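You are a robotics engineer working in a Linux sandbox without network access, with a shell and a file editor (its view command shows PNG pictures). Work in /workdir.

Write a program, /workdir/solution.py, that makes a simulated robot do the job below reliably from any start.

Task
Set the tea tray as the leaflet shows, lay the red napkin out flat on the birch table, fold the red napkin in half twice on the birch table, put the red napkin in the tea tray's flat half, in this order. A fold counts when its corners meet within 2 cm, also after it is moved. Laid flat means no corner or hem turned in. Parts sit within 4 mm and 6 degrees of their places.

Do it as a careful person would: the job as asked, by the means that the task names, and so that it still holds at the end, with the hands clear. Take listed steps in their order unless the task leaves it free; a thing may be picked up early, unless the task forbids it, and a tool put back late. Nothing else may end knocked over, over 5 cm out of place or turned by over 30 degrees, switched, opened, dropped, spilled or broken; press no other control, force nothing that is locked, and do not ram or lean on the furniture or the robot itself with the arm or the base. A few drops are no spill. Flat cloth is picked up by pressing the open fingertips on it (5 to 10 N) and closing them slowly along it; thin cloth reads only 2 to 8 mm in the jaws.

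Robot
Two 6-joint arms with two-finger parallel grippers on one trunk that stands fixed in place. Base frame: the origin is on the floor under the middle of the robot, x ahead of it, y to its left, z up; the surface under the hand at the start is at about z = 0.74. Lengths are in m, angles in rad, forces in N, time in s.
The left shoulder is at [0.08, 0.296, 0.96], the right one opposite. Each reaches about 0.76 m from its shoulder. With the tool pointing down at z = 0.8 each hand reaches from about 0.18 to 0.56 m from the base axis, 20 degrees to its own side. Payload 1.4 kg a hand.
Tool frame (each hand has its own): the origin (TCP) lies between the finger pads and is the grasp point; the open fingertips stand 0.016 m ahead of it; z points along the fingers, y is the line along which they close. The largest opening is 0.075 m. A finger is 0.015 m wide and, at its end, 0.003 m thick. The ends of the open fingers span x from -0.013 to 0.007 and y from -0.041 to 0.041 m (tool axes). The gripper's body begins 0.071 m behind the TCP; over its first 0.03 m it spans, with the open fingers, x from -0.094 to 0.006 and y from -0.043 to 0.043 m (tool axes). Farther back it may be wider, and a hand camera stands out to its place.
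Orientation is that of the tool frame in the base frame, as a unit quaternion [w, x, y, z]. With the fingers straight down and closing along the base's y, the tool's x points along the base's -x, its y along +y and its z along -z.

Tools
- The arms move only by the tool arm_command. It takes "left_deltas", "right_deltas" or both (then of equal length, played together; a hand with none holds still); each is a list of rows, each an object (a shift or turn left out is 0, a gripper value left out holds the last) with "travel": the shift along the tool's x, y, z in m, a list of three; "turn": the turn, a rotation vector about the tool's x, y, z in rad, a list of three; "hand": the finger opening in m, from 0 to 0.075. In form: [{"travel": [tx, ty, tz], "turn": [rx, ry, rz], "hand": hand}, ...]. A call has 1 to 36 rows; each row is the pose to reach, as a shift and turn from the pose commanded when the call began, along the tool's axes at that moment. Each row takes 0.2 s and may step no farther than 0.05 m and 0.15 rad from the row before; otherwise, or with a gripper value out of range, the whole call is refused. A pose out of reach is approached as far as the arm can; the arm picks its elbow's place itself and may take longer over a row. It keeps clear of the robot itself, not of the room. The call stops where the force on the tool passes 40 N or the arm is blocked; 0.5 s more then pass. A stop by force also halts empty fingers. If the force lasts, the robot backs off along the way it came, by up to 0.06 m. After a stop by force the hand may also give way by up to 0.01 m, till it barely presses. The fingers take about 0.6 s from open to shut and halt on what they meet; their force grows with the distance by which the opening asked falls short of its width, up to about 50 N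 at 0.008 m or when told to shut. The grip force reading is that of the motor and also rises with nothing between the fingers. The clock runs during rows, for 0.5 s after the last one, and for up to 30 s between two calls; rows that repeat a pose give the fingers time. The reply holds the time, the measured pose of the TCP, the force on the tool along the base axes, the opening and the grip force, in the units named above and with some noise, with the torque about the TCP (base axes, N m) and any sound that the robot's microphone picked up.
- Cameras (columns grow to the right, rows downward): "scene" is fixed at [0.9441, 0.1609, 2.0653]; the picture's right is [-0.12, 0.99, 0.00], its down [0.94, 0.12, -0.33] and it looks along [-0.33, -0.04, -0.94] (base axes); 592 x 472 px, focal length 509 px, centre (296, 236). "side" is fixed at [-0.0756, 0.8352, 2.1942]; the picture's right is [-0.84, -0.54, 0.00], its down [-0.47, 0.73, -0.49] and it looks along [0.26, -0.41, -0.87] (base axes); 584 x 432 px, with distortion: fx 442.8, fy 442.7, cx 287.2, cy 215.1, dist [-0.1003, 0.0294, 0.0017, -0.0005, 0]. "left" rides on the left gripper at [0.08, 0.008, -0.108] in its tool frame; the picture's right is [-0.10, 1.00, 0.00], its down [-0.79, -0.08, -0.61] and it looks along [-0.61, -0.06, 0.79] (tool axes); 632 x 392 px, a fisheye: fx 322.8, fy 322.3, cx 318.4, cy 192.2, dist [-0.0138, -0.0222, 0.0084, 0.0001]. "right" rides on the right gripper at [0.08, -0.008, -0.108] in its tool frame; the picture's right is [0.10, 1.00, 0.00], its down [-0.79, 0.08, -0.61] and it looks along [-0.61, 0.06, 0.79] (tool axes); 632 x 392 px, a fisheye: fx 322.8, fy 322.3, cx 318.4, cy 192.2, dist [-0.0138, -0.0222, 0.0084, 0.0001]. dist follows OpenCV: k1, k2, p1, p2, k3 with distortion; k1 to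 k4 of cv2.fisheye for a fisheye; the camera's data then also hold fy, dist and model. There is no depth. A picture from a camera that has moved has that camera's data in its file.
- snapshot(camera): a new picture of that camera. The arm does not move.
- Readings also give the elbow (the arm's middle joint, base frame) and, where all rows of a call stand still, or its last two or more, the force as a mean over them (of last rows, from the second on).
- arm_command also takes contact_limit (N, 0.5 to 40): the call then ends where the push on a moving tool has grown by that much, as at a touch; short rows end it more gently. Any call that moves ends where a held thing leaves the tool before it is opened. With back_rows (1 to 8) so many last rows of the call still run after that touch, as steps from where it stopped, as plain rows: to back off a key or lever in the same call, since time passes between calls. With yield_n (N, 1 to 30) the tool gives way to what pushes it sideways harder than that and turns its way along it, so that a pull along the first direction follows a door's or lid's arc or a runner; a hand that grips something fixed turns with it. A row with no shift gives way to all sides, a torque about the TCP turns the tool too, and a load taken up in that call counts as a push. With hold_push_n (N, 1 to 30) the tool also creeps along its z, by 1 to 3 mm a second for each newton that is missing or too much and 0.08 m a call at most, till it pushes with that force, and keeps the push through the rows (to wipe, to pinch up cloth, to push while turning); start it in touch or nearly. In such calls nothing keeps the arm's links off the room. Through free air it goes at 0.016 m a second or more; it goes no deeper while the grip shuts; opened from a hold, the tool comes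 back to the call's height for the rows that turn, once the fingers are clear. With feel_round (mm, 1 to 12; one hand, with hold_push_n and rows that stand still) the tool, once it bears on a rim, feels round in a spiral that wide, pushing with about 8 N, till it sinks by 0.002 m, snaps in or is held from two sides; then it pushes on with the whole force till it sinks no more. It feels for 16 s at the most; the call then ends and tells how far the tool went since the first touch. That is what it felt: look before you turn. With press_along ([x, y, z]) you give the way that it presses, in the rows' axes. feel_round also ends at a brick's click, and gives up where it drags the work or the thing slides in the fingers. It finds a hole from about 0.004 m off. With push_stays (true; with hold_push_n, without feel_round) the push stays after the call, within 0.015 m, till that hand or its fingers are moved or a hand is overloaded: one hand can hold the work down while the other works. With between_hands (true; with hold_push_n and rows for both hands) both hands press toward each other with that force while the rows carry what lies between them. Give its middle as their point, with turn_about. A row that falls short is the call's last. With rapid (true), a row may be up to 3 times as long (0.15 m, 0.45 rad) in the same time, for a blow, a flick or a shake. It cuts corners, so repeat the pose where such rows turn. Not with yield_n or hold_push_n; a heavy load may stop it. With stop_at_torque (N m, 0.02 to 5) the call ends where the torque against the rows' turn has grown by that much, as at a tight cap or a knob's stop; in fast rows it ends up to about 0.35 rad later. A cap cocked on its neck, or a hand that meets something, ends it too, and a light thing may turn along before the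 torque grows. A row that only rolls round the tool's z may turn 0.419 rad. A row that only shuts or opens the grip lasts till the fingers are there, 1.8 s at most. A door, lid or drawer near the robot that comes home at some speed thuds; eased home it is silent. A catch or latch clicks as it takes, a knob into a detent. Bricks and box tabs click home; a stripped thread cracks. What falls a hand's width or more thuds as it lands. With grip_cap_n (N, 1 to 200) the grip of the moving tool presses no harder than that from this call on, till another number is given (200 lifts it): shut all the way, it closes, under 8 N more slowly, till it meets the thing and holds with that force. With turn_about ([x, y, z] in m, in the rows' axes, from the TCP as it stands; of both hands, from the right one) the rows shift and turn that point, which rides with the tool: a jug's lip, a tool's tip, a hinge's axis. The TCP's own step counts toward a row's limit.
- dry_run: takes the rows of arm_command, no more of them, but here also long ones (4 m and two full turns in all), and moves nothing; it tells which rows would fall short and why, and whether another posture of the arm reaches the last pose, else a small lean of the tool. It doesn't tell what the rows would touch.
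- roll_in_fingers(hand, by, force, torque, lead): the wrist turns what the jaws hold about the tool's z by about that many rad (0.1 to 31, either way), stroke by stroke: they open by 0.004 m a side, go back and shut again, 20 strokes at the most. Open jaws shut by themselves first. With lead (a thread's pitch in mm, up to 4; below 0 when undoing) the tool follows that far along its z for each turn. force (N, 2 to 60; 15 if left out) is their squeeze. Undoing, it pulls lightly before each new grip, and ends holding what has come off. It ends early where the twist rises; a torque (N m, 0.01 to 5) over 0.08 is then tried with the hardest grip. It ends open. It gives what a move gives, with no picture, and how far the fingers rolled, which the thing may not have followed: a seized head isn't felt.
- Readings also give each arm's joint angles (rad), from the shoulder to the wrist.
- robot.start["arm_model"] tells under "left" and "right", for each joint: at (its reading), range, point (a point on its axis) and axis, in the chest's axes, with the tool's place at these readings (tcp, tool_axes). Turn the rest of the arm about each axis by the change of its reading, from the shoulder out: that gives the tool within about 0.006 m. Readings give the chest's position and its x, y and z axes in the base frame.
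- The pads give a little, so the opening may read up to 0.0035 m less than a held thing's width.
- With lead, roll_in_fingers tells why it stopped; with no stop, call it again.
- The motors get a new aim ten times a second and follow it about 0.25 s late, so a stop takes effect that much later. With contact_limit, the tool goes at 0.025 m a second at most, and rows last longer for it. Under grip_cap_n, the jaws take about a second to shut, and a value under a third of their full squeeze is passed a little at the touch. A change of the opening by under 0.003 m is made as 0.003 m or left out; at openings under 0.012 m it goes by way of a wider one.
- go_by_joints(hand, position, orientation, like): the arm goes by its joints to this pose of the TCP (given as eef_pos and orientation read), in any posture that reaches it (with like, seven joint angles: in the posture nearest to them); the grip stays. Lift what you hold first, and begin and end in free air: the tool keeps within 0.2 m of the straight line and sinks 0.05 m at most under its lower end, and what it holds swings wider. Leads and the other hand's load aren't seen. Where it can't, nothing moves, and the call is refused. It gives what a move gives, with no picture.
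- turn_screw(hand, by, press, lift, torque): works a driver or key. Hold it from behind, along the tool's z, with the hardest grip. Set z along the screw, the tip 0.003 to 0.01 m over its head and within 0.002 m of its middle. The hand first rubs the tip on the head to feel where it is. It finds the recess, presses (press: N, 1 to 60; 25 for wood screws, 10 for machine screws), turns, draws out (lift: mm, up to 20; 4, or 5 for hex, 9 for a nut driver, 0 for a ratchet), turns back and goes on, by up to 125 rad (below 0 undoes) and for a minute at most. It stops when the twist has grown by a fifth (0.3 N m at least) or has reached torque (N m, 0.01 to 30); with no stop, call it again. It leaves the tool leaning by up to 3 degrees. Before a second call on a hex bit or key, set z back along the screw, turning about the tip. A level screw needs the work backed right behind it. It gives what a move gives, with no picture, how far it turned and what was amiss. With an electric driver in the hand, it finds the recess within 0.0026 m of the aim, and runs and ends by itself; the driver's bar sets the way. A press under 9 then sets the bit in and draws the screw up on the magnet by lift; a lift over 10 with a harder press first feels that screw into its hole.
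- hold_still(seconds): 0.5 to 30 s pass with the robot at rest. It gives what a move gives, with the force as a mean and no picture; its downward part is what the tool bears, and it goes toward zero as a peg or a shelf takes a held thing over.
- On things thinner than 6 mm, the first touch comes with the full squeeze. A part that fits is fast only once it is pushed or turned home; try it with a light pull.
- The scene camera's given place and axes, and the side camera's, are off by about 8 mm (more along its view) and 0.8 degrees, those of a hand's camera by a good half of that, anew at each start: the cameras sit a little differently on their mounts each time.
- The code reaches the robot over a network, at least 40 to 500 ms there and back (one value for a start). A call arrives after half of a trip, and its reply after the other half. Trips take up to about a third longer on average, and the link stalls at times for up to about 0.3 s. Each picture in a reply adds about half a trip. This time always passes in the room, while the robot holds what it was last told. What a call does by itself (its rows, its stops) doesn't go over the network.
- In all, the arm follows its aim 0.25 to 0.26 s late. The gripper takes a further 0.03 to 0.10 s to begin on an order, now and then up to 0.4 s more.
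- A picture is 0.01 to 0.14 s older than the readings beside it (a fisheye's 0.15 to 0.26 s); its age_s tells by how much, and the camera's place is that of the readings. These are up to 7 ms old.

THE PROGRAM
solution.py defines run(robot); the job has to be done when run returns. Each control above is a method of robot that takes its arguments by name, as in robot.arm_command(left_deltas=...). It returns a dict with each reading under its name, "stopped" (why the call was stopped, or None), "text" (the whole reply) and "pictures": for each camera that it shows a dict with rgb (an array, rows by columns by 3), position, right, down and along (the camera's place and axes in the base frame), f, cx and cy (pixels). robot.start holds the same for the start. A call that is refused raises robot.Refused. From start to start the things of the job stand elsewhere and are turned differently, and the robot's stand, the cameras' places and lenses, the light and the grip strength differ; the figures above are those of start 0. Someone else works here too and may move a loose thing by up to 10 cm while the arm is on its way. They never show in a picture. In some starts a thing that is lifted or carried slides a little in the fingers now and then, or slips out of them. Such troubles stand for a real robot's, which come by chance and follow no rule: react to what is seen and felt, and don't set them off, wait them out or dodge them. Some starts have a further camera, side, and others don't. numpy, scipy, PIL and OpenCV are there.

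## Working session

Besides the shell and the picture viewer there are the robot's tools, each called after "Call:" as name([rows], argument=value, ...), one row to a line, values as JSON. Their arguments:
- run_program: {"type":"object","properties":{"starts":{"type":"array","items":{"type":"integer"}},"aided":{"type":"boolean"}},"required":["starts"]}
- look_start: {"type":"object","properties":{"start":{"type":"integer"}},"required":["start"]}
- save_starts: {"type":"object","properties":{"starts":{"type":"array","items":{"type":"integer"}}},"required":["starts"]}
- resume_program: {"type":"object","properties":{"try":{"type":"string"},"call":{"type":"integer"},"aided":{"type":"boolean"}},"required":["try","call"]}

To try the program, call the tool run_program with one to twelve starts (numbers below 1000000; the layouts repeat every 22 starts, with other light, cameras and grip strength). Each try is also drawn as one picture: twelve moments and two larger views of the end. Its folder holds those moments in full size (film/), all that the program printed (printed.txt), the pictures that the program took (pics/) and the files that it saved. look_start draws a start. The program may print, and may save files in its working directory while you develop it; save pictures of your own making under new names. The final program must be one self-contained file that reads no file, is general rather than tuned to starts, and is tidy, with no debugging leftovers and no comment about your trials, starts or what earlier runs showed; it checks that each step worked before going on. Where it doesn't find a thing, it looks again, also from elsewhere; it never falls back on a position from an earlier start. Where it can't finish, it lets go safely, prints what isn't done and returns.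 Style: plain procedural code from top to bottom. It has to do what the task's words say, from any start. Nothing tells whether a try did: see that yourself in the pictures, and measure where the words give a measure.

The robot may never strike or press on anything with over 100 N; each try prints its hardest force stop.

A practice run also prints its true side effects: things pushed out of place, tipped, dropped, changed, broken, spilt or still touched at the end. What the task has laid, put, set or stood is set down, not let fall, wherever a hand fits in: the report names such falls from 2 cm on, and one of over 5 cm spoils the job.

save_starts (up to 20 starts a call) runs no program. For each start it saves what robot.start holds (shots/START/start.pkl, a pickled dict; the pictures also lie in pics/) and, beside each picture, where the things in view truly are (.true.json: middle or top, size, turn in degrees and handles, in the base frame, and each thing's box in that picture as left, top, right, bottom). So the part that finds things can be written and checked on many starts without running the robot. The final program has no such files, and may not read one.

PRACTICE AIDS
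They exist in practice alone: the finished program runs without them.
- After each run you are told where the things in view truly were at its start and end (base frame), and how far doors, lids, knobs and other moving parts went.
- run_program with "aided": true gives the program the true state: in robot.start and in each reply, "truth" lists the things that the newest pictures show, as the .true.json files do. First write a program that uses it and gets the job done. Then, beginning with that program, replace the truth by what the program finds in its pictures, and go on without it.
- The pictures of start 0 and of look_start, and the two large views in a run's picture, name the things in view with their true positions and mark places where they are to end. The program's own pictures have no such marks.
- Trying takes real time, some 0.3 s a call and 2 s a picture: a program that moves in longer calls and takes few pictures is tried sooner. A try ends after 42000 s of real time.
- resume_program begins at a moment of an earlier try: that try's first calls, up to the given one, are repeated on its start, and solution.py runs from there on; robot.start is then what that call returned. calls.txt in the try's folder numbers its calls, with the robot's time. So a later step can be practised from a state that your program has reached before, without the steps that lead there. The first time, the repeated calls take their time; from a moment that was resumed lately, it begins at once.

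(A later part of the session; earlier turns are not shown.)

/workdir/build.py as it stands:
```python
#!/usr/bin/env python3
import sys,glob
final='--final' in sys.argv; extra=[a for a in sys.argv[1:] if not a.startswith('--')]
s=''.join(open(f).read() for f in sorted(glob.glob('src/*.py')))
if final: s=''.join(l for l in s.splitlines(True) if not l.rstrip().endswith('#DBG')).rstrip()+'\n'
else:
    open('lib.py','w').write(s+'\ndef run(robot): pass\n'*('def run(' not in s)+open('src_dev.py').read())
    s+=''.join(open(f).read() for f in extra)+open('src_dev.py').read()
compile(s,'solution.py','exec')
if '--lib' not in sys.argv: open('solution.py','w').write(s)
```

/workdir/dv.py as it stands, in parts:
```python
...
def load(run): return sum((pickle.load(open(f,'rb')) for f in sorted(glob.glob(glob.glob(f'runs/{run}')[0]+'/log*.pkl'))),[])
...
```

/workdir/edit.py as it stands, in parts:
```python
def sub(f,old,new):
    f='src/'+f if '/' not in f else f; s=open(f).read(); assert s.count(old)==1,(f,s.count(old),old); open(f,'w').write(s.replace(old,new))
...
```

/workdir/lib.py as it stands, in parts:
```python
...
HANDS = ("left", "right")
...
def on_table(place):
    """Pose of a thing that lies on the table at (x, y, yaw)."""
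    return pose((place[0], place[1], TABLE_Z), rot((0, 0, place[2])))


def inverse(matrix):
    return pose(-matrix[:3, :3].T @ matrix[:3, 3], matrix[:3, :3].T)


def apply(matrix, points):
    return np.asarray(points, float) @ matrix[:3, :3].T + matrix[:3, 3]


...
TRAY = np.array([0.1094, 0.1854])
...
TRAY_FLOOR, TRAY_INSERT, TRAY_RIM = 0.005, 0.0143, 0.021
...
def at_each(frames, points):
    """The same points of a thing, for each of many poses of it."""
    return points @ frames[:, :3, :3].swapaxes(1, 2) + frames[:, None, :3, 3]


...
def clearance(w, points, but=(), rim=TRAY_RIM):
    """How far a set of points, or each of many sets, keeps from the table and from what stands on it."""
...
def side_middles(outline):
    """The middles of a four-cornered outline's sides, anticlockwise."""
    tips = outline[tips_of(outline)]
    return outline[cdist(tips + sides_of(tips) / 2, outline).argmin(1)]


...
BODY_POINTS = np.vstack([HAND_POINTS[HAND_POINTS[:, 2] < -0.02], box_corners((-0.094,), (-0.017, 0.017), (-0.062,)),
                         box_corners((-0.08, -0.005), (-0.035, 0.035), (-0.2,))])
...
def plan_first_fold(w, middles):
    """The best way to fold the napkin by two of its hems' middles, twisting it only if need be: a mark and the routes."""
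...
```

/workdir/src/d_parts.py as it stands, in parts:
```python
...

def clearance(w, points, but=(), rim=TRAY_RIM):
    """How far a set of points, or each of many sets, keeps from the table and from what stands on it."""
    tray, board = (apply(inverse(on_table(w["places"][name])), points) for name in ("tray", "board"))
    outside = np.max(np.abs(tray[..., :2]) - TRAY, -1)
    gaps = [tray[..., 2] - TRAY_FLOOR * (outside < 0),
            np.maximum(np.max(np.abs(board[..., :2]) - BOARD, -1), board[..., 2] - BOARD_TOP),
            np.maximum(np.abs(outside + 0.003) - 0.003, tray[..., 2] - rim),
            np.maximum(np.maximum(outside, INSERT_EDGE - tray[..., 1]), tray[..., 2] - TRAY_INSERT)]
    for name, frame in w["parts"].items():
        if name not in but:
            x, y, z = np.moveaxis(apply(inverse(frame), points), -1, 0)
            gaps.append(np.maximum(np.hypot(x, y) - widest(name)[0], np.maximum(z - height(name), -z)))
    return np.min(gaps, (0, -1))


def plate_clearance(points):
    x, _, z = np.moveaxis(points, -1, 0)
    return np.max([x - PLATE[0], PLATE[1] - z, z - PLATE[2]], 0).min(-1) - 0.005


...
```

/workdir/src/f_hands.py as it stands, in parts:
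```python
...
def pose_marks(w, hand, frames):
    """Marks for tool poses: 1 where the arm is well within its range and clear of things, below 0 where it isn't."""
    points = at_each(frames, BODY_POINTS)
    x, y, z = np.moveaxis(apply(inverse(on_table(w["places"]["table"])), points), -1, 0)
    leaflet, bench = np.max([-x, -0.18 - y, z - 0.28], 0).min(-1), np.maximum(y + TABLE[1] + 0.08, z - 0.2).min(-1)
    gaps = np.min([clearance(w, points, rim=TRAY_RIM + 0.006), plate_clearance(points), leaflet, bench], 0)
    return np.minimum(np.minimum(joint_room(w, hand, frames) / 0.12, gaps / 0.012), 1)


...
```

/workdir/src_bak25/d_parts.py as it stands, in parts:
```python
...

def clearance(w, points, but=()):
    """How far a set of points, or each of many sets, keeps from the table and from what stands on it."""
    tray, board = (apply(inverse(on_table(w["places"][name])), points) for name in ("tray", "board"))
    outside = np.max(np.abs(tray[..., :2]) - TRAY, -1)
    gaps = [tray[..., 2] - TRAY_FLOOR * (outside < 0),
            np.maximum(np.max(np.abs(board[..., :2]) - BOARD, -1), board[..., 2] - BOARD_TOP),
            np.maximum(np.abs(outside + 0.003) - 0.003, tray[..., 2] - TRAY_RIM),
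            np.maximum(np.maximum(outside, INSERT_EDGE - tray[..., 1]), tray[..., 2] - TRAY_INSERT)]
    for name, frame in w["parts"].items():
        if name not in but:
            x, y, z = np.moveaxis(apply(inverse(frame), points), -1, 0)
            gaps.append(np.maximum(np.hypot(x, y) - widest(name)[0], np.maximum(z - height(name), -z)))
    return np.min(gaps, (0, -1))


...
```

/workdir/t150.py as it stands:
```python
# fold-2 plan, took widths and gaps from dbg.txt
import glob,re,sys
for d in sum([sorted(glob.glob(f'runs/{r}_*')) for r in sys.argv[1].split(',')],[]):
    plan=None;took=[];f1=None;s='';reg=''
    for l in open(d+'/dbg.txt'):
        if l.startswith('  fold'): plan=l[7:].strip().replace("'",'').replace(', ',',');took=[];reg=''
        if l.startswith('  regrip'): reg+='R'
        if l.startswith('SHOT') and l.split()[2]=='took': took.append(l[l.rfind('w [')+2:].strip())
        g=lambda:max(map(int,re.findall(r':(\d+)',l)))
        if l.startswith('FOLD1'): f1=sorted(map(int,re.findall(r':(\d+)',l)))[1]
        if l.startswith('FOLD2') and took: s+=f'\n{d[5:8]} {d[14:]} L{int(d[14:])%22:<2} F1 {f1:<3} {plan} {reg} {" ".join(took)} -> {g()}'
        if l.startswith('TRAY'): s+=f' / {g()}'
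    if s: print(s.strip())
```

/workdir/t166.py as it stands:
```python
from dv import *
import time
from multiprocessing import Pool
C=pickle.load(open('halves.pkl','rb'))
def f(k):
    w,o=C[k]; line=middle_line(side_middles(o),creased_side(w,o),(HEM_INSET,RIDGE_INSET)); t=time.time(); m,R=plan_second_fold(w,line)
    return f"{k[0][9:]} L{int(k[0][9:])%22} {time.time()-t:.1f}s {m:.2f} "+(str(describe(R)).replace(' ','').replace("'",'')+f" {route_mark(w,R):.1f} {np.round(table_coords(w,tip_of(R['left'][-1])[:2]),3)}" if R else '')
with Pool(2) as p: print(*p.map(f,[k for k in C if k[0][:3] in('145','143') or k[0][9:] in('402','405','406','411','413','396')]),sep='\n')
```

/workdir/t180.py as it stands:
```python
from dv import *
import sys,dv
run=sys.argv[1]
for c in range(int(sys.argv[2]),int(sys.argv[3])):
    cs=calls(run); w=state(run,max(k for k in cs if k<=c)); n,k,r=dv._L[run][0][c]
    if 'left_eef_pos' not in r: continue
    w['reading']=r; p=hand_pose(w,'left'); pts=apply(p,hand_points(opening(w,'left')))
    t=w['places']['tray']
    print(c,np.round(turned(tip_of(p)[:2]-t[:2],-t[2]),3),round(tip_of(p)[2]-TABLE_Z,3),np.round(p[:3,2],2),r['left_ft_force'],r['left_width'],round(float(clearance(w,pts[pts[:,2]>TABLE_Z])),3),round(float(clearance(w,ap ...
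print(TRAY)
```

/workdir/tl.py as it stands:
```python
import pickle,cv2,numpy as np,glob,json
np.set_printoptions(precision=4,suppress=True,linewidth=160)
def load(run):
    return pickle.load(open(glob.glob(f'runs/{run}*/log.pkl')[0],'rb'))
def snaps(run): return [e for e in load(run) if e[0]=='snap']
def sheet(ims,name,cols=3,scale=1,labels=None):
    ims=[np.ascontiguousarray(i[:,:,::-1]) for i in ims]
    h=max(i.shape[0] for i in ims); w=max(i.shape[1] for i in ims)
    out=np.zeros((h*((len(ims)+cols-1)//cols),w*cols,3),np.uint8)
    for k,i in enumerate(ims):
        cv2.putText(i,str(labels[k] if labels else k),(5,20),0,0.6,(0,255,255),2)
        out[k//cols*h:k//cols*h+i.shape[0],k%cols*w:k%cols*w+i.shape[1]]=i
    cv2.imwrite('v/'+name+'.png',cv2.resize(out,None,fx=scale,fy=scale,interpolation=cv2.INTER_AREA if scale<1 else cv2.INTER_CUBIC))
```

```bash
cd /workdir && cat src/z_run.py; sed -n 110,430p src/f_hands.py
```

```text
# ---------------------------------------------------------------- the job

STEPS = ("set the tea tray", "lay the napkin flat", "fold it in half", "fold it in half again", "put it in the tray")


def is_folded(outline, folds, short, long, bent):
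    """Whether an outline is that of the napkin after so many folds: four sides, none too `short`, `long` or `bent`."""
    corners = four_corners(outline)
    spare = np.sort(np.linalg.norm(sides_of(corners), axis=1)) - np.array([0.5, 0.5, 1 / folds, 1 / folds]) * SIDE
    return -short < spare.min() and spare.max() < long and np.abs(beyond(corners, outline)).max() < bent


def is_in_tray(w, outline):
    ahead, aside = turned(outline - w["places"]["tray"][:2], -w["places"]["tray"][2]).T
    return max(np.abs(ahead).max() - TRAY_INSIDE[0], aside.max() - INSERT_EDGE, -aside.min() - TRAY_INSIDE[1]) < 0.012


def open_again(w, red, outline):
    """Undo folds that came out badly, by the top layer near a corner on the side away from the last crease."""
    for inset in (0.045, 0.06, 0.075, 0.09):
        middle = outline.mean(0)
        corner = outline[np.argmax(outline @ turned(w["trail"], np.pi / 4))]
        if area_of(outline) > 0.65 * SIDE ** 2 or shake_out(w, red, corner + inset * unit(middle - corner)):
            return
        red, outline = see_folded(w)


def fold_once(w):
    """Lay the napkin flat and fold it in half. Returns its map and its outline."""
    for leeway in np.linspace(1, 2, 5):
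        w["steps done"] = 1
        red, outline = lay_flat(w)
        w["steps done"] = 2
        if first_fold(w, red, outline):
            red, outline = see_folded(w)
            tell(w, "fold1", outline)  #DBG
            if is_folded(outline, 1, 0.028 * leeway, 0.02 * leeway, 0.0115 * leeway):
                w["steps done"] = 3
                return red, outline
            print("BAD first fold")  #DBG
            open_again(w, red, outline)
    raise RuntimeError("the napkin could not be folded in half")


def fold_again(w, red, outline):
    """Fold the halved napkin across. Returns its map and its outline."""
    inset = HEM_INSET
    for tries in range(5):
        inset += 0.004 * second_fold(w, red, outline, inset, tries < 2)
        red, outline = see_folded(w)
        tell(w, "fold2", outline)  #DBG
        if not is_folded(outline, 1, 0.04, 0.02, 0.02):
            break
    return red, outline


def fold_twice(w):
    """Lay the napkin flat and fold it in half twice."""
    for last in (False, False, True):
        red, outline = fold_again(w, *fold_once(w))
        if is_folded(outline, 2, 0.025, 0.02, 0.016):
            w["steps done"] = 4
            return
        print("BAD second fold")  #DBG
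        if not last:
            open_again(w, red, outline)
    raise RuntimeError("the napkin could not be folded a second time")


def check_tray(w):
    """Look at the tray again, and at the uppermost parts in it."""
    place, share = search_tray(take(w, w["fixed"][0]), w["places"]["tray"])
    print("  tray", place - w["places"]["tray"], share)  #DBG
    if share > 0.5 and np.linalg.norm(place - w["places"]["tray"]) > 0.015:
        move_tray(w, place)
    covered = [part.get("on") for part in PARTS.values()]
    doubtful = [name for name in PARTS if name not in covered]
    for target in calibration_poses(w)["left"][4:]:
        if doubtful and travel(w, "left", target):
            view, parts = look(w, "left"), w["parts"]
            doubtful = [name for name in doubtful if not see_seated(dict(w, parts=dict(parts)), view, name)]
    park(w)
    if doubtful:
        print("Not done: the " + " and the ".join(doubtful) + " no longer seem to sit right in the tray.")


def put_in_tray(w):
    red, outline = see_folded(w)
    for _ in range(4):
        draw_into_tray(w, red, outline)
        red, outline = see_folded(w)
        tell(w, "tray", outline)  #DBG
        if not is_folded(outline, 2, 0.06, 0.04, 0.03):
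            raise RuntimeError("the napkin came unfolded on its way to the tray")
        if is_in_tray(w, outline):
            return
    raise RuntimeError("the napkin could not be brought into the tray's flat half")


def empty_hands(w):
    """Set down whatever the hands hold, and take them out of the way."""
    settle(w)
    for hand in HANDS:
        if hand in w["held"]:
            put_aside(w, hand)
        elif has_cloth(w, hand):
            here = aim(w, hand)
            move(w, hand, shifted(here, (TABLE_Z + 0.02 - tip_of(here)[2]) * UP), speed=0.05, contact_limit=8)
            withdraw(w, [hand])
    park(w)


def run(robot):
    w = make_world(robot)
    try:
        set_tray(w, calibrate(w))
        fold_twice(w)
        check_tray(w)
        put_in_tray(w)
    except Exception as trouble:
        traceback.print_exc(file=sys.stdout)  #DBG
        print(f"Stopped: {trouble}. Not done: {', '.join(STEPS[w['steps done']:])}.")
        try:
            empty_hands(w)
        except robot.Refused as refusal:
            print(f"The hands could not be taken out of the way: {refusal}")
    """A mark for moving one or both hands through their lists of poses."""
    count = max(map(len, routes.values()))
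    apart_mark = np.diag(apart_marks(w, {hand: routes.get(hand, [aim(w, hand)] * count) for hand in HANDS})).min()
    return min(apart_mark, *(pose_marks(w, hand, np.array(route)).min() for hand, route in routes.items()))


def with_risk(mark):
    """A mark, lowered further where it leaves little room for corrections."""
    return mark - 2 * np.maximum(0.35 - mark, 0)


def plan_carry(w, spots, closings, choices, strictness, level=0.008, swapping=0.0):
    """The best way to take cloth at `spots` (one per hand) and bring it to one of `choices`.

    A choice is its worth, the hands' spots and closing directions at the end, the cloth's turn, the direction in
    which it trails, the rotation vector by which the fingers are then tilted, and the steps of the route.
    `strictness` weighs the left and the right hand's keeping to their closing directions, not twisting the cloth,
    and not swinging it in its own plane; `swapping` is the fault of a hand turned half round. Returns a mark and
    the routes.
    """
    askew = {hand: weight * wrapped(TURNS, np.pi) ** 2 + SLIDING + swapping * (np.cos(TURNS) < 0)
             for hand, weight in zip(HANDS, strictness)}
    twisted = (strictness[2] * wrapped(TURNS - TURNS[:, None]) ** 2
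               + strictness[3] * ((LEANS - LEANS[:, None]) * np.cos(TURNS)) ** 2)
    taken, firsts, taking = stances(w, spots, closings, askew)
    pairs = np.argwhere(taking > 0)
    best = (-np.inf, None)
    for worth, ends, directions, turn, trail, tilt, steps in sorted(choices, key=lambda choice: -choice[0]):
        if not len(pairs) or worth + taking.max() <= best[0]:
            break
        faults = {hand: (hand in spots) * (askew[hand][:, None] + twisted)[taken[hand]] for hand in HANDS}
        laid, lasts, laying = stances(w, ends, directions, {hand: faults[hand].min(0) for hand in ends}, level, tilt)
        if worth + laying.max() <= best[0] or laying.max() <= 0:
            continue
        _, ahead, up = max(map(tuple, steps))
        left, right = (reaching(w, hand, pose(np.r_[ahead * trail, up]) @ lasts[hand])[1] + 9 * (hand not in spots) for hand in HANDS)
        laying = np.minimum(laying, np.minimum.outer(left, right))
        left, right = (faults[hand][:, laid[hand]][pairs[:, side]] for side, hand in enumerate(HANDS))
        worths = worth - (left[:, :, None] + right[:, None]) / 2
        hopes = worths + with_risk(np.minimum(taking[taking > 0][:, None, None], np.where(laying > 0, laying, -np.inf)))
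        for _ in range(5):
            pair, *last = where = np.unravel_index(hopes.argmax(), hopes.shape)
            if hopes[where] <= best[0]:
                break
            routes = routes_of(w, *({hand: frames[hand][picks[HANDS.index(hand)]] for hand in spots}
                                    for frames, picks in ((firsts, pairs[pair]), (lasts, last))), turn, trail, steps)
            mark = route_mark(w, routes)
            found = min(hopes[where], worths[where] + with_risk(mark))
            if mark > 0 and found > best[0]:
                best = (found, routes)
            alike = [np.cos(turns[:, None] - turns) > 0.7 for hand in HANDS for turns in (TURNS[taken[hand]], TURNS[laid[hand]])]
            hopes[np.ix_(alike[0][pairs[pair, 0], pairs[:, 0]] & alike[2][pairs[pair, 1], pairs[:, 1]],
                         alike[1][last[0]], alike[3][last[1]])] = -np.inf
    return best


def plan_slide(w, paths, closings=None):
    """The best routes for sliding fingertips through lists of spots on the table, and a mark for them.

    `closings` gives the direction in which the fingers are to close at each spot.
    """
    count, frames, marks = max(map(len, paths.values())), {}, {}
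    faults = SLIDING / 2 + 0.1 * LEANS ** 2 + bool(closings) * wrapped(TURNS, np.pi) ** 2
    for hand in HANDS:
        frames[hand], marks[hand] = np.tile(aim(w, hand), (count, 1, 1, 1)), np.ones(1)
        if hand in paths:
            poses, worths = zip(*(tool_choices(w, hand, *stop) for stop in zip(paths[hand], closings or [0] * count)))
            worth = np.min(worths, 0)
            worth = np.where(worth > -0.1, 0.1 * worth + np.minimum(worth, 0.5) - faults, -np.inf)
            best = np.argsort(-worth)[:60]
            frames[hand], marks[hand] = np.array(poses)[:, best], worth[best]
    gaps = np.min([apart_marks(w, {hand: frames[hand][stop] for hand in HANDS}) for stop in range(count)], 0)
    pairs = np.minimum(np.where(gaps > 0, gaps, -np.inf), np.minimum.outer(*marks.values()))
    pairs += 0.01 * np.add.outer(*marks.values()) - 0.05 * np.maximum(2 - gaps, 0)
    picks = dict(zip(HANDS, np.unravel_index(pairs.argmax(), pairs.shape)))
    return pairs.max(), {hand: list(frames[hand][:, picks[hand]]) for hand in paths}


def go_high(w, targets, width, level=TRAVEL_Z):
    """Take hands to their poses by the high route: together, or one by one where they might meet. True if they are there."""
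    for way in ((1, 0, 0), (0, 1, 0.5), (1, 1, 1), None):
        routes = {hand: high_route(w, hand, target, level) for hand, target in targets.items()}
        turns = [list(routes)]
        if len(routes) > 1:
            marks = np.minimum(apart_marks(w, {hand: [aim(w, hand)] + routes[hand] for hand in HANDS}), 2)
            orders = [np.diag(marks), np.r_[marks[:, 0], marks[-1]], np.r_[marks[0], marks[:, -1]]]
            turns = [turns, [["left"], ["right"]], [["right"], ["left"]]][np.argmax([order.mean() for order in orders])]
        if all([move_hands(w, {hand: routes[hand] for hand in turn}, grips={hand: width for hand in turn}, rest=1)
                for turn in turns]):
            return True
        for hand in targets if way else ():
            outward = np.multiply(way, (1, np.sign(w["arms"][hand]["base"][1]), 1))
            move(w, hand, shifted(aim(w, hand), 0.04 * outward), speed=0.08)
    return False


# ---------------------------------------------------------------- handling cloth

def settle(w, hands=HANDS):
    come_to_rest(w)
    w["commanded"].update({hand: read_pose(w, hand) for hand in hands})


def tip_of(frame):
    return apply(frame, UP * TIP)


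def has_cloth(w, hand):
    return 0.0009 < opening(w, hand) < 0.02


def cloth_shift(w, view, red, spot):
    """How far the cloth round a spot lies from where a map has it, as a picture shows it; also how well that fits."""
    xs, ys = map_axes(w)
    row, column = int((spot[0] - xs[0]) / CELL), int((spot[1] - ys[0]) / CELL)
    seen = np.pad(red_map(w, view), 100)[row + 60:row + 141, column + 60:column + 141]
    known = np.pad(red, 100)[row + 35:row + 166, column + 35:column + 166]
    fits = cv2.matchTemplate(known, seen, cv2.TM_CCORR) / max(1, np.abs(seen).sum())
    shifts = -grid((25 * CELL, CELL), (25 * CELL, CELL))
    best = np.argmax(fits.ravel() - np.linalg.norm(shifts, axis=1))
    return shifts[best], fits.ravel()[best]


def poised(w, hand, target):
    """A pose in the air over one on the cloth."""
    return reaching(w, hand, shifted(target, 0.06 * UP)[None], 0.2)[0][0]


def hover(w, targets, red, width, smooth=False):
    """Bring the fingertips over their poses on the cloth. Returns the poses as corrected by a look, or None if the
    cloth isn't as the map has it. A `smooth` napkin's outline tells each hand exactly where it is."""
    if not go_high(w, {hand: poised(w, hand, target) for hand, target in targets.items()}, width):
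        return None
    come_to_rest(w)
    if smooth and has_moved(w, red):
        return None
    targets, hems = dict(targets), hems_of(napkin_outline(w, red))
    for hand, target in targets.items():
        view = look(w, hand, *[hems] * smooth)
        shift, fits = cloth_shift(w, view, red, tip_of(target))
        print("  cloth shift", hand, np.round(shift * 1000), round(float(fits), 2))  #DBG
        if fits < 0.7:
            return None
        targets[hand] = target if smooth else shifted(target, np.r_[shift, 0])
    for level in (0.025, 0.011)[:1 + smooth]:
        move_hands(w, {hand: [shifted(target, level * UP)] for hand, target in targets.items()}, 0.04)
        settle(w, targets)
        if max(apart(hand_pose(w, hand), shifted(target, level * UP))[0] for hand, target in targets.items()) > 0.025:
            return None
    return targets


def has_moved(w, red):
    """Whether the napkin now shows where a map has none of it."""
    fresh = (red_map(w, take(w, w["fixed"][0])) > 0) & (cv2.dilate(red, np.ones((7, 7), np.uint8)) < 0)
    print("  fresh red", fresh.sum() * CELL ** 2 * 1e4)  #DBG
    return fresh.sum() * CELL ** 2 > 0.0008


def pressing(w, hand, frame, force):
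    """The pose to ask for so that fingertips that touch the table in a pose press straight down on it."""
    arm = w["arms"][hand]
    q = solve_joints(arm, frame)
    heights = np.array([tip_of(forward(arm, q + step)[0])[2] for step in 1e-4 * np.eye(7, 6)])
    bent = forward(arm, q - force * (heights[:6] - heights[6]) / 1e-4 / STIFFNESS)[0]
    return shifted(bent @ inverse(forward(arm, q)[0]) @ frame, -GIVE * force * UP)


def press(w, targets, force):
    """Press fingertips on the cloth, from just over it, both alike. Returns the poses in which they touch it."""
    touching, aims = dict(targets), dict(targets)
    print("  above", {hand[0]: np.round((tip_of(hand_pose(w, hand)) - tip_of(targets[hand])) * 1000, 1) for hand in targets})  #DBG
    for push in np.multiply(force, (0.5, 0.8, 1.1)):
        move_hands(w, {hand: [pressing(w, hand, frame, push)] for hand, frame in aims.items()}, 0.03, rest=2)
        for hand, frame in touching.items():
            now, tip = hand_pose(w, hand), tip_of(aims[hand])
            off = tip_of(now) - tip_of(frame)
            rise, levelling = (off[2] + GIVE * push) * UP, rot(0.7 * now[2, 1] * np.cross(UP, now[:3, 1]))
            touching[hand] = shifted(frame, rise)
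            aims[hand] = pose(tip + rise - off * (0.7, 0.7, 0), levelling) @ shifted(aims[hand], -tip)
        print("  press", {hand[0]: (np.round((tip_of(hand_pose(w, hand)) - tip_of(targets[hand])) * 1000, 1), w["reading"][hand + "_ft_force"][2], round(float(np.arcsin(hand_pose(w, hand)[2, 1]) / DEG), 1)) for hand in targets})  #DBG
    return touching


def pinch(w, targets, force, eased=False):
    """Press open fingertips on the cloth and close them slowly along it. If `eased`, they shut only once they are off
    the table, so that no second pleat springs up beside them. Returns each hand's pressing pose and its opening before."""
    touching = press(w, targets, force)
    pressed = {hand: (aim(w, hand), opening(w, hand)) for hand in targets}
    lifted = {hand: [shifted(frame, (0.003 + 0.001 * eased) * UP)] for hand, frame in touching.items()}
    widths = [{hand: share * width for hand, (_, width) in pressed.items()} for share in np.r_[np.linspace(1, 0, 8)[1:], 0]]
    while len(widths) > 3 * eased:
        play(w, {hand: [frame] for hand, (frame, _) in pressed.items()}, widths.pop(0), grip_cap_n=200)
    move_hands(w, lifted, 0.05, rest=2 * eased)
    for grips in widths:
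        play(w, lifted, grips)
    print("  pinch", {hand[0]: (opening(w, hand), np.round((tip_of(hand_pose(w, hand)) - tip_of(touching[hand])) * 1000, 1)) for hand in touching})  #DBG
    return pressed


def unpinch(w, pressed):
    """Let pleats go by opening the fingers while they press on them, which spreads them out again."""
    pressed = {hand: pressed[hand] for hand in pressed if has_cloth(w, hand)}
    if pressed:
        shares = np.r_[0, np.linspace(0, 1, 8)]
        move_hands(w, {hand: [frame] for hand, (frame, _) in pressed.items()}, 0.03)
        play(w, {hand: [frame] * len(shares) for hand, (frame, _) in pressed.items()},
             {hand: shares * width for hand, (_, width) in pressed.items()})
        move_hands(w, {hand: [shifted(hand_pose(w, hand), 0.008 * UP)] for hand in pressed}, 0.05)


def withdraw(w, hands, width=0.02):
    """Open the fingers a little and draw them back from the cloth."""
    play(w, {hand: [aim(w, hand)] * 2 for hand in hands}, {hand: max(width, opening(w, hand)) for hand in hands})
    routes = {}
    for hand in hands:
        ways = unit(np.linspace(-aim(w, hand)[:3, 2], UP + (0.4, 0, 0), 6))
        frames = near_poses(aim(w, hand), 0.05 * ways)
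        routes[hand] = [frames[np.argmax(np.minimum(pose_marks(w, hand, frames), 0.5) - 0.02 * np.arange(6))]]
    move_hands(w, routes, speed=0.06)
    settle(w, hands)


def let_down(w, hands):
    """Let go of a crease: the finger on the side where the cloth trails stays, the other one moves away over the table
    as far as there is room."""
    paths, widths = {}, {}
    for hand in hands:
        closing = aim(w, hand)[:3, 1]
        away = np.r_[-np.sign(closing[:2] @ w["trail"]) * closing[:2], abs(closing[2])]
        for wide in (0.04, 0.03, 0.022, 0.015):
            widths[hand] = np.linspace(0, wide, 6)[1:]
            paths[hand] = [shifted(aim(w, hand), width / 2 * away) for width in widths[hand]]
            points = apply(paths[hand][-1], hand_points(wide + 0.02))
            if clearance(w, points[points[:, 2] > TABLE_Z]) > 0:
                break
    print("  let down", [width[-1] for width in widths.values()])  #DBG
    for row in range(5):
        play(w, {hand: [paths[hand][row]] for hand in hands}, {hand: widths[hand][row] for hand in hands})


def take_cloth(w, red, routes, force, width=PINCH, smooth=False, eased=False):
    """Pinch the cloth where the routes begin. True if each hand holds it; else it is left lying."""
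    targets = hover(w, {hand: route[0] for hand, route in routes.items()}, red, width, smooth)
    if targets is None:
        return False
    pressed = pinch(w, targets, force, eased)
    if holding(w, routes):
        return True
    unpinch(w, pressed)
    withdraw(w, list(routes))
    return False


def slide(w, red, options, closings=None):
    """Press fingertips on the cloth and slide it along the table. Of the `options`, each a list of spots per hand,
    an early one that is well within reach is taken. With `closings` the fingers are open. True if it was done."""
    plans = [plan_slide(w, paths, closings) for paths in options]
    mark, routes = plans[np.argmax([plan[0] - 0.03 * rank for rank, plan in enumerate(plans)])]
    print("  slide", round(mark, 2), describe(routes), {h[0]: np.round(table_coords(w, [apply(p, UP * TIP)[:2] for p in r]), 2).tolist() for h, r in routes.items()})  #DBG
    width = OPEN if closings else STROKE
    targets = mark > -np.inf and hover(w, {hand: route[0] for hand, route in routes.items()}, red, width)
    if not targets or not move_hands(w, {hand: [shifted(targets[hand], 0.006 * UP)] for hand in routes}, 0.04):
        return False
    for hand, route in routes.items():
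        lagging = route[:-1] + [shifted(route[-1], 0.01 * unit(route[-1][:3, 3] - route[-2][:3, 3]))]
        routes[hand] = [shifted(step, (aim(w, hand) - route[0])[:3, 3]) for step in lagging]
    length = sum(max(apart(*route[leg:leg + 2])[0] for route in routes.values()) for leg in range(len(lagging) - 1))
    paths = rows_along(routes, max(0.04, length / 5))
    done = play(w, {hand: routes[hand][:1] * 7 + path[:29] for hand, path in paths.items()}, hold_push_n=4 if closings else 3)
    withdraw(w, list(routes), width)
    return done


def span(w, where):
    return np.subtract(*(apply(where(w, hand), UP * TIP) for hand in HANDS))


def pull_taut(w, routes, lag):
    """Part the hands till the cloth holds them back by `lag`; returns the routes, kept that far apart."""
    settle(w)
    for _ in range(7):
        step = 0.007 * unit(span(w, aim))
        move_hands(w, {hand: [shifted(aim(w, hand), side * step)] for hand, side in zip(HANDS, (1, -1))}, 0.05, rest=3)
        if np.linalg.norm(span(w, aim)) - np.linalg.norm(span(w, hand_pose)) > lag or not holding(w, HANDS):
            break
    planned = np.subtract(*(apply(routes[hand][-1], UP * TIP) for hand in HANDS))
    step = (unit(planned) * np.linalg.norm(span(w, aim)) - planned) / 2
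    print("  taut", _, np.round(np.linalg.norm([span(w, aim), span(w, hand_pose), planned], axis=1) * 1000))  #DBG
    return {hand: [shifted(frame, side * step) for frame in routes[hand]] for hand, side in zip(HANDS, (1, -1))}


def holding(w, hands):
    return all(has_cloth(w, hand) for hand in hands)


def carry(w, routes, speed, lag=0):
    """Follow routes with the cloth, pulling it taut at their highest step. True if it was held all the way.

    If it slips from one hand, the other still lays it down.
    """
    top = 1 + max(range(len(routes["left" if "left" in routes else "right"])),
                  key=lambda index: round(min(apply(route[index], UP * TIP)[2] for route in routes.values()), 2) + index * 1e-4)
    done = move_hands(w, {hand: route[1:top] for hand, route in routes.items()}, speed, rest=2)
    routes = {hand: route[top:] for hand, route in routes.items()}
    if lag and holding(w, routes):
        routes = pull_taut(w, routes, lag)
    shot(w, "hang", list(routes))  #DBG
    for _ in range(3):
        if move_hands(w, routes, 0.8 * speed, rest=2):
            return done and holding(w, routes)
        done, routes = False, {hand: route[-1:] for hand, route in routes.items()}
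    return False
```

```bash
cd /workdir && grep -n "  fold " runs/146_start492/dbg.txt runs/145_start470/dbg.txt | cut -c1-200; cat > /tmp/a.py <<'E'
from dv import *
FL=pickle.load(open('flats2.pkl','rb'))
for run in ('146_start492','145_start470'):
    w,o=FL[run]; m,R=plan_first_fold(w,side_middles(o))
    for h in HANDS:
        P=at_each(np.array(R[h]),BODY_POINTS)
        print(run,h,np.round(clearance(w,P)*1000).tolist(), np.round(clearance(w,P,rim=.027)*1000).tolist())
    P=apply(R['left'][0],BODY_POINTS); T=apply(inverse(on_table(w['places']['tray'])),P); print(np.round(T[np.argsort(T[:,2])[:5]]*1000))
E
PYTHONPATH=. python3 /tmp/a.py
```

```text
runs/146_start492/dbg.txt:316:  fold 1.84 {'l': [(84, 30), (9, 43)], 'r': [(84, 20), (12, 35)]}
runs/146_start492/dbg.txt:336:  fold 0.46 {'l': [(-69, 40), (-90, 41)], 'r': [(-249, 40), (90, 24)]}
runs/145_start470/dbg.txt:350:  fold 1.62 {'l': [(-94, 30), (-135, 40)], 'r': [(86, 20), (27, 38)]}
runs/145_start470/dbg.txt:377:  fold -0.43 {'l': [(-45, 44), (-90, 45)], 'r': [(-45, 25), (-90, 19)]}Traceback (most recent call last):
  File "/tmp/a.py", line 1, in <module>
    from dv import *
  File "/workdir/dv.py", line 1, in <module>
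    import pickle,cv2,numpy as np,glob,json
ModuleNotFoundError: No module named 'cv2'
```

```bash
cd /workdir && cp /tmp/a.py t180.py && python3 t180.py
```

```text
146_start492 left [3.0, 71.0, 140.0, 158.0, 157.0, 145.0, 102.0, 75.0, 100.0, 68.0, 32.0, 9.0, 9.0] [3.0, 65.0, 134.0, 152.0, 151.0, 139.0, 102.0, 75.0, 98.0, 62.0, 32.0, 3.0, 9.0]
146_start492 right [43.0, 112.0, 181.0, 202.0, 193.0, 186.0, 197.0, 152.0, 122.0, 86.0, 45.0, 26.0, 18.0] [43.0, 112.0, 181.0, 202.0, 193.0, 186.0, 197.0, 152.0, 122.0, 86.0, 45.0, 26.0, 18.0]
[[-133. -163.   24.]
 [ -33. -171.   24.]
 [ -66. -168.   24.]
 [-100. -166.   24.]
 [-126. -261.   43.]]
145_start470 left [35.0, 93.0, 156.0, 177.0, 167.0, 157.0, 124.0, 103.0, 107.0, 91.0, 56.0, 26.0, 18.0] [29.0, 93.0, 150.0, 171.0, 161.0, 151.0, 118.0, 103.0, 107.0, 85.0, 50.0, 20.0, 12.0]
145_start470 right [43.0, 112.0, 181.0, 207.0, 200.0, 194.0, 189.0, 154.0, 132.0, 96.0, 55.0, 25.0, 17.0] [43.0, 112.0, 181.0, 207.0, 200.0, 194.0, 189.0, 154.0, 132.0, 96.0, 55.0, 25.0, 17.0]
[[-139. -279.   43.]
 [ -69. -282.   43.]
 [-121. -154.   56.]
 [ -75. -157.   56.]
 [ -53. -260.   67.]]
```

```bash
cd /workdir && cat t178.py | head -30; python3 - <<'E'
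from edit import *
sub('d_parts.py','def clearance(w, points, but=(), rim=TRAY_RIM):','def clearance(w, points, but=()):')
sub('d_parts.py','- 0.003, tray[..., 2] - rim),','- 0.003, tray[..., 2] - TRAY_RIM),')
sub('f_hands.py','''    gaps = np.min([clearance(w, points, rim=TRAY_RIM + 0.006), plate_clearance(points), leaflet, bench], 0)''',
'''    tray = np.abs(apply(inverse(on_table(w["places"]["tray"])), points)) - (*TRAY, TRAY_RIM + 0.005)
    gaps = np.min([clearance(w, points), tray.max(-1).min(-1), plate_clearance(points), leaflet, bench], 0)''')
E
./build.py --lib; python3 t95.py 145,146 > /tmp/after95.txt; python3 t166.py > /tmp/after166.txt; diff <(sed 's/ [0-9.]*s / /' /tmp/before95.txt) <(sed 's/ [0-9.]*s / /' /tmp/after95.txt); diff <(sed 's/ [0-9.]*s / /' /tmp/before166.txt) <(sed 's/ [0-9.]*s / /' /tmp/after166.txt)
```

```text
# replan the transport on logged quarters, for both finger orders
from dv import *
import sys,dv,lib,glob
for d in sum([sorted(glob.glob(f'runs/{r}_*')) for r in sys.argv[1].split(',')],[]):
    run=d[5:]; L=list(open(d+'/dbg.txt'))
    T=[l for l in L if l.startswith('  to tray')]
    if not T or '(-1' not in T[0]: continue
    c=[int(l.split()[1]) for l in L if l.startswith('SHOT') and l.split()[2]=='fold2'][-1]
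    w=state(run,c); v=view_at(w,dv._L[run][0],c); k=four_corners(napkin_outline(w,red_map(w,v))); i=closed_corner(w,k)
    inward=bearing(k[i-2]-k[i]); out=[]
    for per in (np.pi,2*np.pi):
        old=lib.wrapped; lib.wrapped=lambda a,p=2*np.pi: old(a,per if a is lib.TURNS else p)
        m,r=plan_to_tray(w,k[i],inward); lib.wrapped=old
        e=r['left'][-1]; out+=[round(m,2),describe(r),np.round(turned(tip_of(e)[:2]-w['places']['tray'][:2],-w['places']['tray'][2]),3),np.round(e[:3,2],2)]
    print(run,int(run[9:])%22,round(inward/DEG),*out); dv._L.clear()
3c3
< 464 [0.64 0.18] [ 0.2  -0.27] 6 2.15 {l:[(-84,10),(-150,36)],r:[(-264,20),(30,40)]} tw[0,0] ac-60 M[0.19,-0.34] | 0.30 {l:[(-60,44),(-90,45)],r:[(-60,35),(-90,20)]}
---
> 464 [0.64 0.18] [ 0.2  -0.27] 6 2.15 {l:[(-84,10),(-150,36)],r:[(-264,20),(30,40)]} tw[0,0] ac-60 M[0.19,-0.34] | 0.24 {l:[(-60,44),(-90,45)],r:[(-60,35),(-90,20)]}
9c9
< 470 [0.68 0.06] [ 0.17 -0.28] -3 1.70 {l:[(-94,20),(-150,35)],r:[(86,0),(30,35)]} tw[0,0] ac-60 M[0.2,-0.19] | 0.46 {l:[(-60,40),(-90,41)],r:[(-240,40),(90,24)]}
---
> 470 [0.68 0.06] [ 0.17 -0.28] -3 1.66 {l:[(-94,30),(-135,40)],r:[(86,20),(27,38)]} tw[0,-17] ac-45 M[0.15,-0.25] | 0.18 {l:[(-45,48),(-90,49)],r:[(-45,30),(-90,16)]}
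12c12
< 473 [0.74 0.11] [ 0.18 -0.27] -0 2.03 {l:[(89,30),(30,36)],r:[(89,10),(30,36)]} tw[0,0] ac-60 M[0.13,-0.16] | 0.47 {l:[(-60,40),(-90,41)],r:[(-240,40),(90,24)]}
---
> 473 [0.74 0.11] [ 0.18 -0.27] -0 1.95 {l:[(89,30),(30,35)],r:[(89,10),(30,36)]} tw[0,0] ac-60 M[0.14,-0.19] | 0.47 {l:[(-60,40),(-90,41)],r:[(-240,40),(90,24)]}
18c18
< 482 [0.67 0.12] [ 0.18 -0.28] 4 2.22 {l:[(-86,10),(-150,40)],r:[(-266,10),(30,36)]} tw[0,0] ac-60 M[0.23,-0.22] | 0.40 {l:[(-60,44),(-90,45)],r:[(-240,35),(90,20)]}
---
> 482 [0.67 0.12] [ 0.18 -0.28] 4 2.22 {l:[(-86,10),(-150,40)],r:[(-266,10),(30,36)]} tw[0,0] ac-60 M[0.23,-0.22] | 0.34 {l:[(-60,44),(-90,45)],r:[(-240,35),(90,20)]}
21c21
< 492 [0.68 0.06] [ 0.18 -0.26] -5 1.86 {l:[(84,30),(9,43)],r:[(84,20),(12,35)]} tw[-5,-2] ac-75 M[0.16,-0.16] | 0.46 {l:[(-75,40),(-90,41)],r:[(-255,40),(90,24)]}
---
> 492 [0.68 0.06] [ 0.18 -0.26] -5 1.82 {l:[(-96,30),(-135,40)],r:[(84,20),(27,38)]} tw[0,-17] ac-45 M[0.15,-0.25] | 0.30 {l:[(-45,44),(-90,45)],r:[(-45,35),(-90,20)]}
2c2
< 402 L6 0.38 {l:[(-57,44),(-90,45)],r:[(-237,35),(90,20)]} 0.5 [ 0.165 -0.164]
---
> 402 L6 0.32 {l:[(-57,44),(-90,45)],r:[(-237,35),(90,20)]} 0.5 [ 0.15  -0.194]
10,13c10,13
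< 464 L2 0.15 {l:[(-61,44),(-90,45)],r:[(-61,35),(-90,20)]} 0.3 [ 0.181 -0.163]
< 464 L2 0.02 {l:[(-60,48),(-90,49)],r:[(-60,30),(-90,16)]} 0.2 [ 0.166 -0.163]
< 465 L3 0.38 {l:[(-61,40),(-90,41)],r:[(-241,40),(90,24)]} 0.8 [ 0.15  -0.163]
< 466 L4 0.39 {l:[(-58,44),(-90,45)],r:[(-238,35),(90,20)]} 0.6 [ 0.181 -0.133]
---
> 464 L2 0.07 {l:[(-61,44),(-90,45)],r:[(-61,35),(-90,20)]} 0.3 [ 0.181 -0.193]
> 464 L2 0.02 {l:[(-60,40),(-90,41)],r:[(-60,35),(-90,20)]} 0.0 [ 0.181 -0.164]
> 465 L3 0.38 {l:[(-61,40),(-90,41)],r:[(-241,40),(90,24)]} 0.7 [ 0.15  -0.163]
> 466 L4 0.33 {l:[(-58,44),(-90,45)],r:[(-238,35),(90,20)]} 0.6 [ 0.136 -0.163]
15c15
< 468 L6 -0.11 {l:[(-56,48),(-90,49)],r:[(-236,25),(90,12)]} 0.1 [ 0.166 -0.132]
---
> 468 L6 -0.18 {l:[(-56,48),(-90,49)],r:[(-236,25),(90,12)]} 0.1 [ 0.151 -0.192]
19c19
< 470 L8 -0.27 {l:[(-45,44),(-90,45)],r:[(-45,25),(-90,19)]} 0.3 [ 0.165 -0.134]
---
> 470 L8 -0.33 {l:[(-45,44),(-90,45)],r:[(-45,25),(-90,19)]} 0.3 [ 0.135 -0.164]
```

```bash
cd /workdir && python3 t150.py 141,142,145,146 | cut -c1-220
```

```text
141 396 L0  F1 13  0.29 {l: [(-60,44),(-90,45)],r: [(-60,35),(-90,20)]}  [19, 89] [19, 65] [19, 61] -> 15 / 16
141 398 L2  F1 14  0.38 {l: [(-73,40),(-90,41)],r: [(-253,40),(90,24)]}  [20, 32] -> 24 / 21
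141 399 L3  F1 18  0.38 {l: [(-61,40),(-90,41)],r: [(-241,40),(90,24)]}  [20, 30] -> 19 / 18
141 400 L4  F1 10  0.48 {l: [(-59,40),(-90,41)],r: [(-239,40),(90,24)]}  [23, 27] -> 7 / 13
141 401 L5  F1 5   0.48 {l: [(-59,40),(-90,41)],r: [(-239,40),(90,24)]}  [23, 25] -> 8 / 14
141 402 L6  F1 8   0.2 {l: [(-58,44),(-90,45)],r: [(-238,35),(90,20)]}  [22, 34] -> 8 / 11
141 404 L8  F1 7   0.46 {l: [(-72,40),(-90,41)],r: [(-252,40),(90,24)]}  [22, 30] -> 9 / 12
141 405 L9  F1 12  0.06 {l: [(-59,40),(-90,41)],r: [(-239,35),(90,20)]}  [21, 29] -> 12 / 14
141 406 L10 F1 8   0.12 {l: [(-58,35),(-90,36)],r: [(-238,40),(90,24)]}  [23, 30] -> 11 / 8
142 408 L12 F1 10  0.46 {l: [(-60,40),(-90,41)],r: [(-240,40),(90,24)]}  [23, 26] -> 62
142 408 L12 F1 4   0.37 {l: [(-58,44),(-90,45)],r: [(-238,35),(90,20)]}  [23, 40] -> 7 / 6
142 409 L13 F1 16  0.35 {l: [(-59,44),(-90,45)],r: [(-239,35),(90,20)]}  [21, 25] -> 18 / 21
142 410 L14 F1 8   0.46 {l: [(-59,40),(-90,41)],r: [(-239,40),(90,24)]}  [21, 27] -> 10 / 8
142 411 L15 F1 21  0.1 {l: [(-61,40),(-90,41)],r: [(-241,40),(90,24)]}  [20, 110] [20, 46] -> 27 / 16
142 412 L16 F1 7   0.37 {l: [(-58,44),(-90,45)],r: [(-238,35),(90,20)]}  [20, 31] -> 12 / 8
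142 413 L17 F1 10  0.24 {l: [(-57,44),(-90,45)],r: [(-57,35),(-90,20)]}  [20, 27] -> 5 / 8
142 414 L18 F1 3   0.1 {l: [(-61,40),(-90,41)],r: [(-241,40),(90,24)]}  [22, 28] -> 3 / 8
142 415 L19 F1 23  0.46 {l: [(-57,40),(-90,41)],r: [(-237,40),(90,24)]}  [19, 0] [19, 0] [19, 0] -> 69
142 415 L19 F1 8   0.48 {l: [(-58,40),(-90,41)],r: [(-238,40),(90,24)]}  [19, 0] [19, 0] [19, 0] -> 103
142 416 L20 F1 10  0.38 {l: [(-60,44),(-90,45)],r: [(-240,35),(90,20)]}  [22, 89] [22, 92] [22, 83] -> 133
142 417 L21 F1 20  0.48 {l: [(-73,40),(-90,41)],r: [(-253,40),(90,24)]}  [22, 33] -> 14 / 7
142 429 L11 F1 10  0.47 {l: [(-60,40),(-90,41)],r: [(-240,40),(90,24)]}  [19, 34] -> 15 / 15
145 462 L0  F1 13  0.27 {l: [(-60,40),(-90,41)],r: [(-240,40),(90,24)]}  [21, 28] -> 16 / 15
145 463 L1  F1 6   0.16 {l: [(-60,40),(-90,41)],r: [(-240,35),(90,20)]}  [19, 24] -> 10 / 15
145 464 L2  F1 24  0.22 {l: [(-62,44),(-90,45)],r: [(-62,35),(-90,20)]}  [22, 67] -> 121
145 464 L2  F1 6   0.06 {l: [(-61,48),(-90,49)],r: [(-61,30),(-90,16)]}  [20, 31] -> 10 / 8
145 465 L3  F1 13  0.38 {l: [(-61,40),(-90,41)],r: [(-241,40),(90,24)]}  [20, 25] -> 19 / 18
145 466 L4  F1 15  0.34 {l: [(-59,44),(-90,45)],r: [(-239,35),(90,20)]}  [20, 35] -> 19 / 45
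145 467 L5  F1 8   0.38 {l: [(-59,44),(-90,45)],r: [(-239,35),(90,20)]}  [21, 31] -> 7 / 22
145 468 L6  F1 8   -0.01 {l: [(-76,40),(-90,41)],r: [(-76,40),(-90,24)]}  [21, 30] -> 10 / 8
145 469 L7  F1 20  -0.19 {l: [(-74,40),(-75,41)],r: [(-254,40),(-255,24)]}  [18, 26] -> 36
145 470 L8  F1 7   -0.43 {l: [(-45,44),(-90,45)],r: [(-45,25),(-90,19)]}  [22, 90] [22, 77] -> 131
145 471 L9  F1 12  0.05 {l: [(-59,40),(-90,41)],r: [(-239,35),(90,20)]}  [21, 26] -> 15 / 14
145 472 L10 F1 6   -0.1 {l: [(-60,44),(-90,45)],r: [(-240,30),(90,16)]}  [22, 0] [22, 8] [22, 0] -> 307
146 474 L12 F1 10  0.37 {l: [(-57,44),(-90,45)],r: [(-237,35),(90,20)]}  [19, 26] -> 9 / 12
146 476 L14 F1 9   0.48 {l: [(-61,40),(-90,41)],r: [(-241,40),(90,24)]}  [23, 27] -> 11 / 11
146 477 L15 F1 11  0.13 {l: [(-61,35),(-90,36)],r: [(-241,40),(90,24)]}  [22, 29] -> 13 / 12
146 478 L16 F1 5   0.48 {l: [(-58,40),(-90,41)],r: [(-238,40),(90,24)]}  [22, 29] -> 14 / 10
146 480 L18 F1 22  0.13 {l: [(-59,35),(-90,36)],r: [(-239,40),(90,24)]}  [22, 110] [22, 86] [22, 26] -> 25 / 21
146 482 L20 F1 8   -0.0 {l: [(-52,44),(-90,45)],r: [(-232,30),(90,16)]}  [21, 31] -> 12 / 11
146 483 L21 F1 11  0.07 {l: [(-59,40),(-90,41)],r: [(-239,35),(90,20)]}  [32, 43] -> 54
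146 490 L6  F1 5   0.4 {l: [(-56,44),(-90,45)],r: [(-236,35),(90,20)]}  [22, 27] -> 23 / 21
146 492 L8  F1 5   0.46 {l: [(-69,40),(-90,41)],r: [(-249,40),(90,24)]}  [19, 19] [19, 19] [19, 19] -> 236
```

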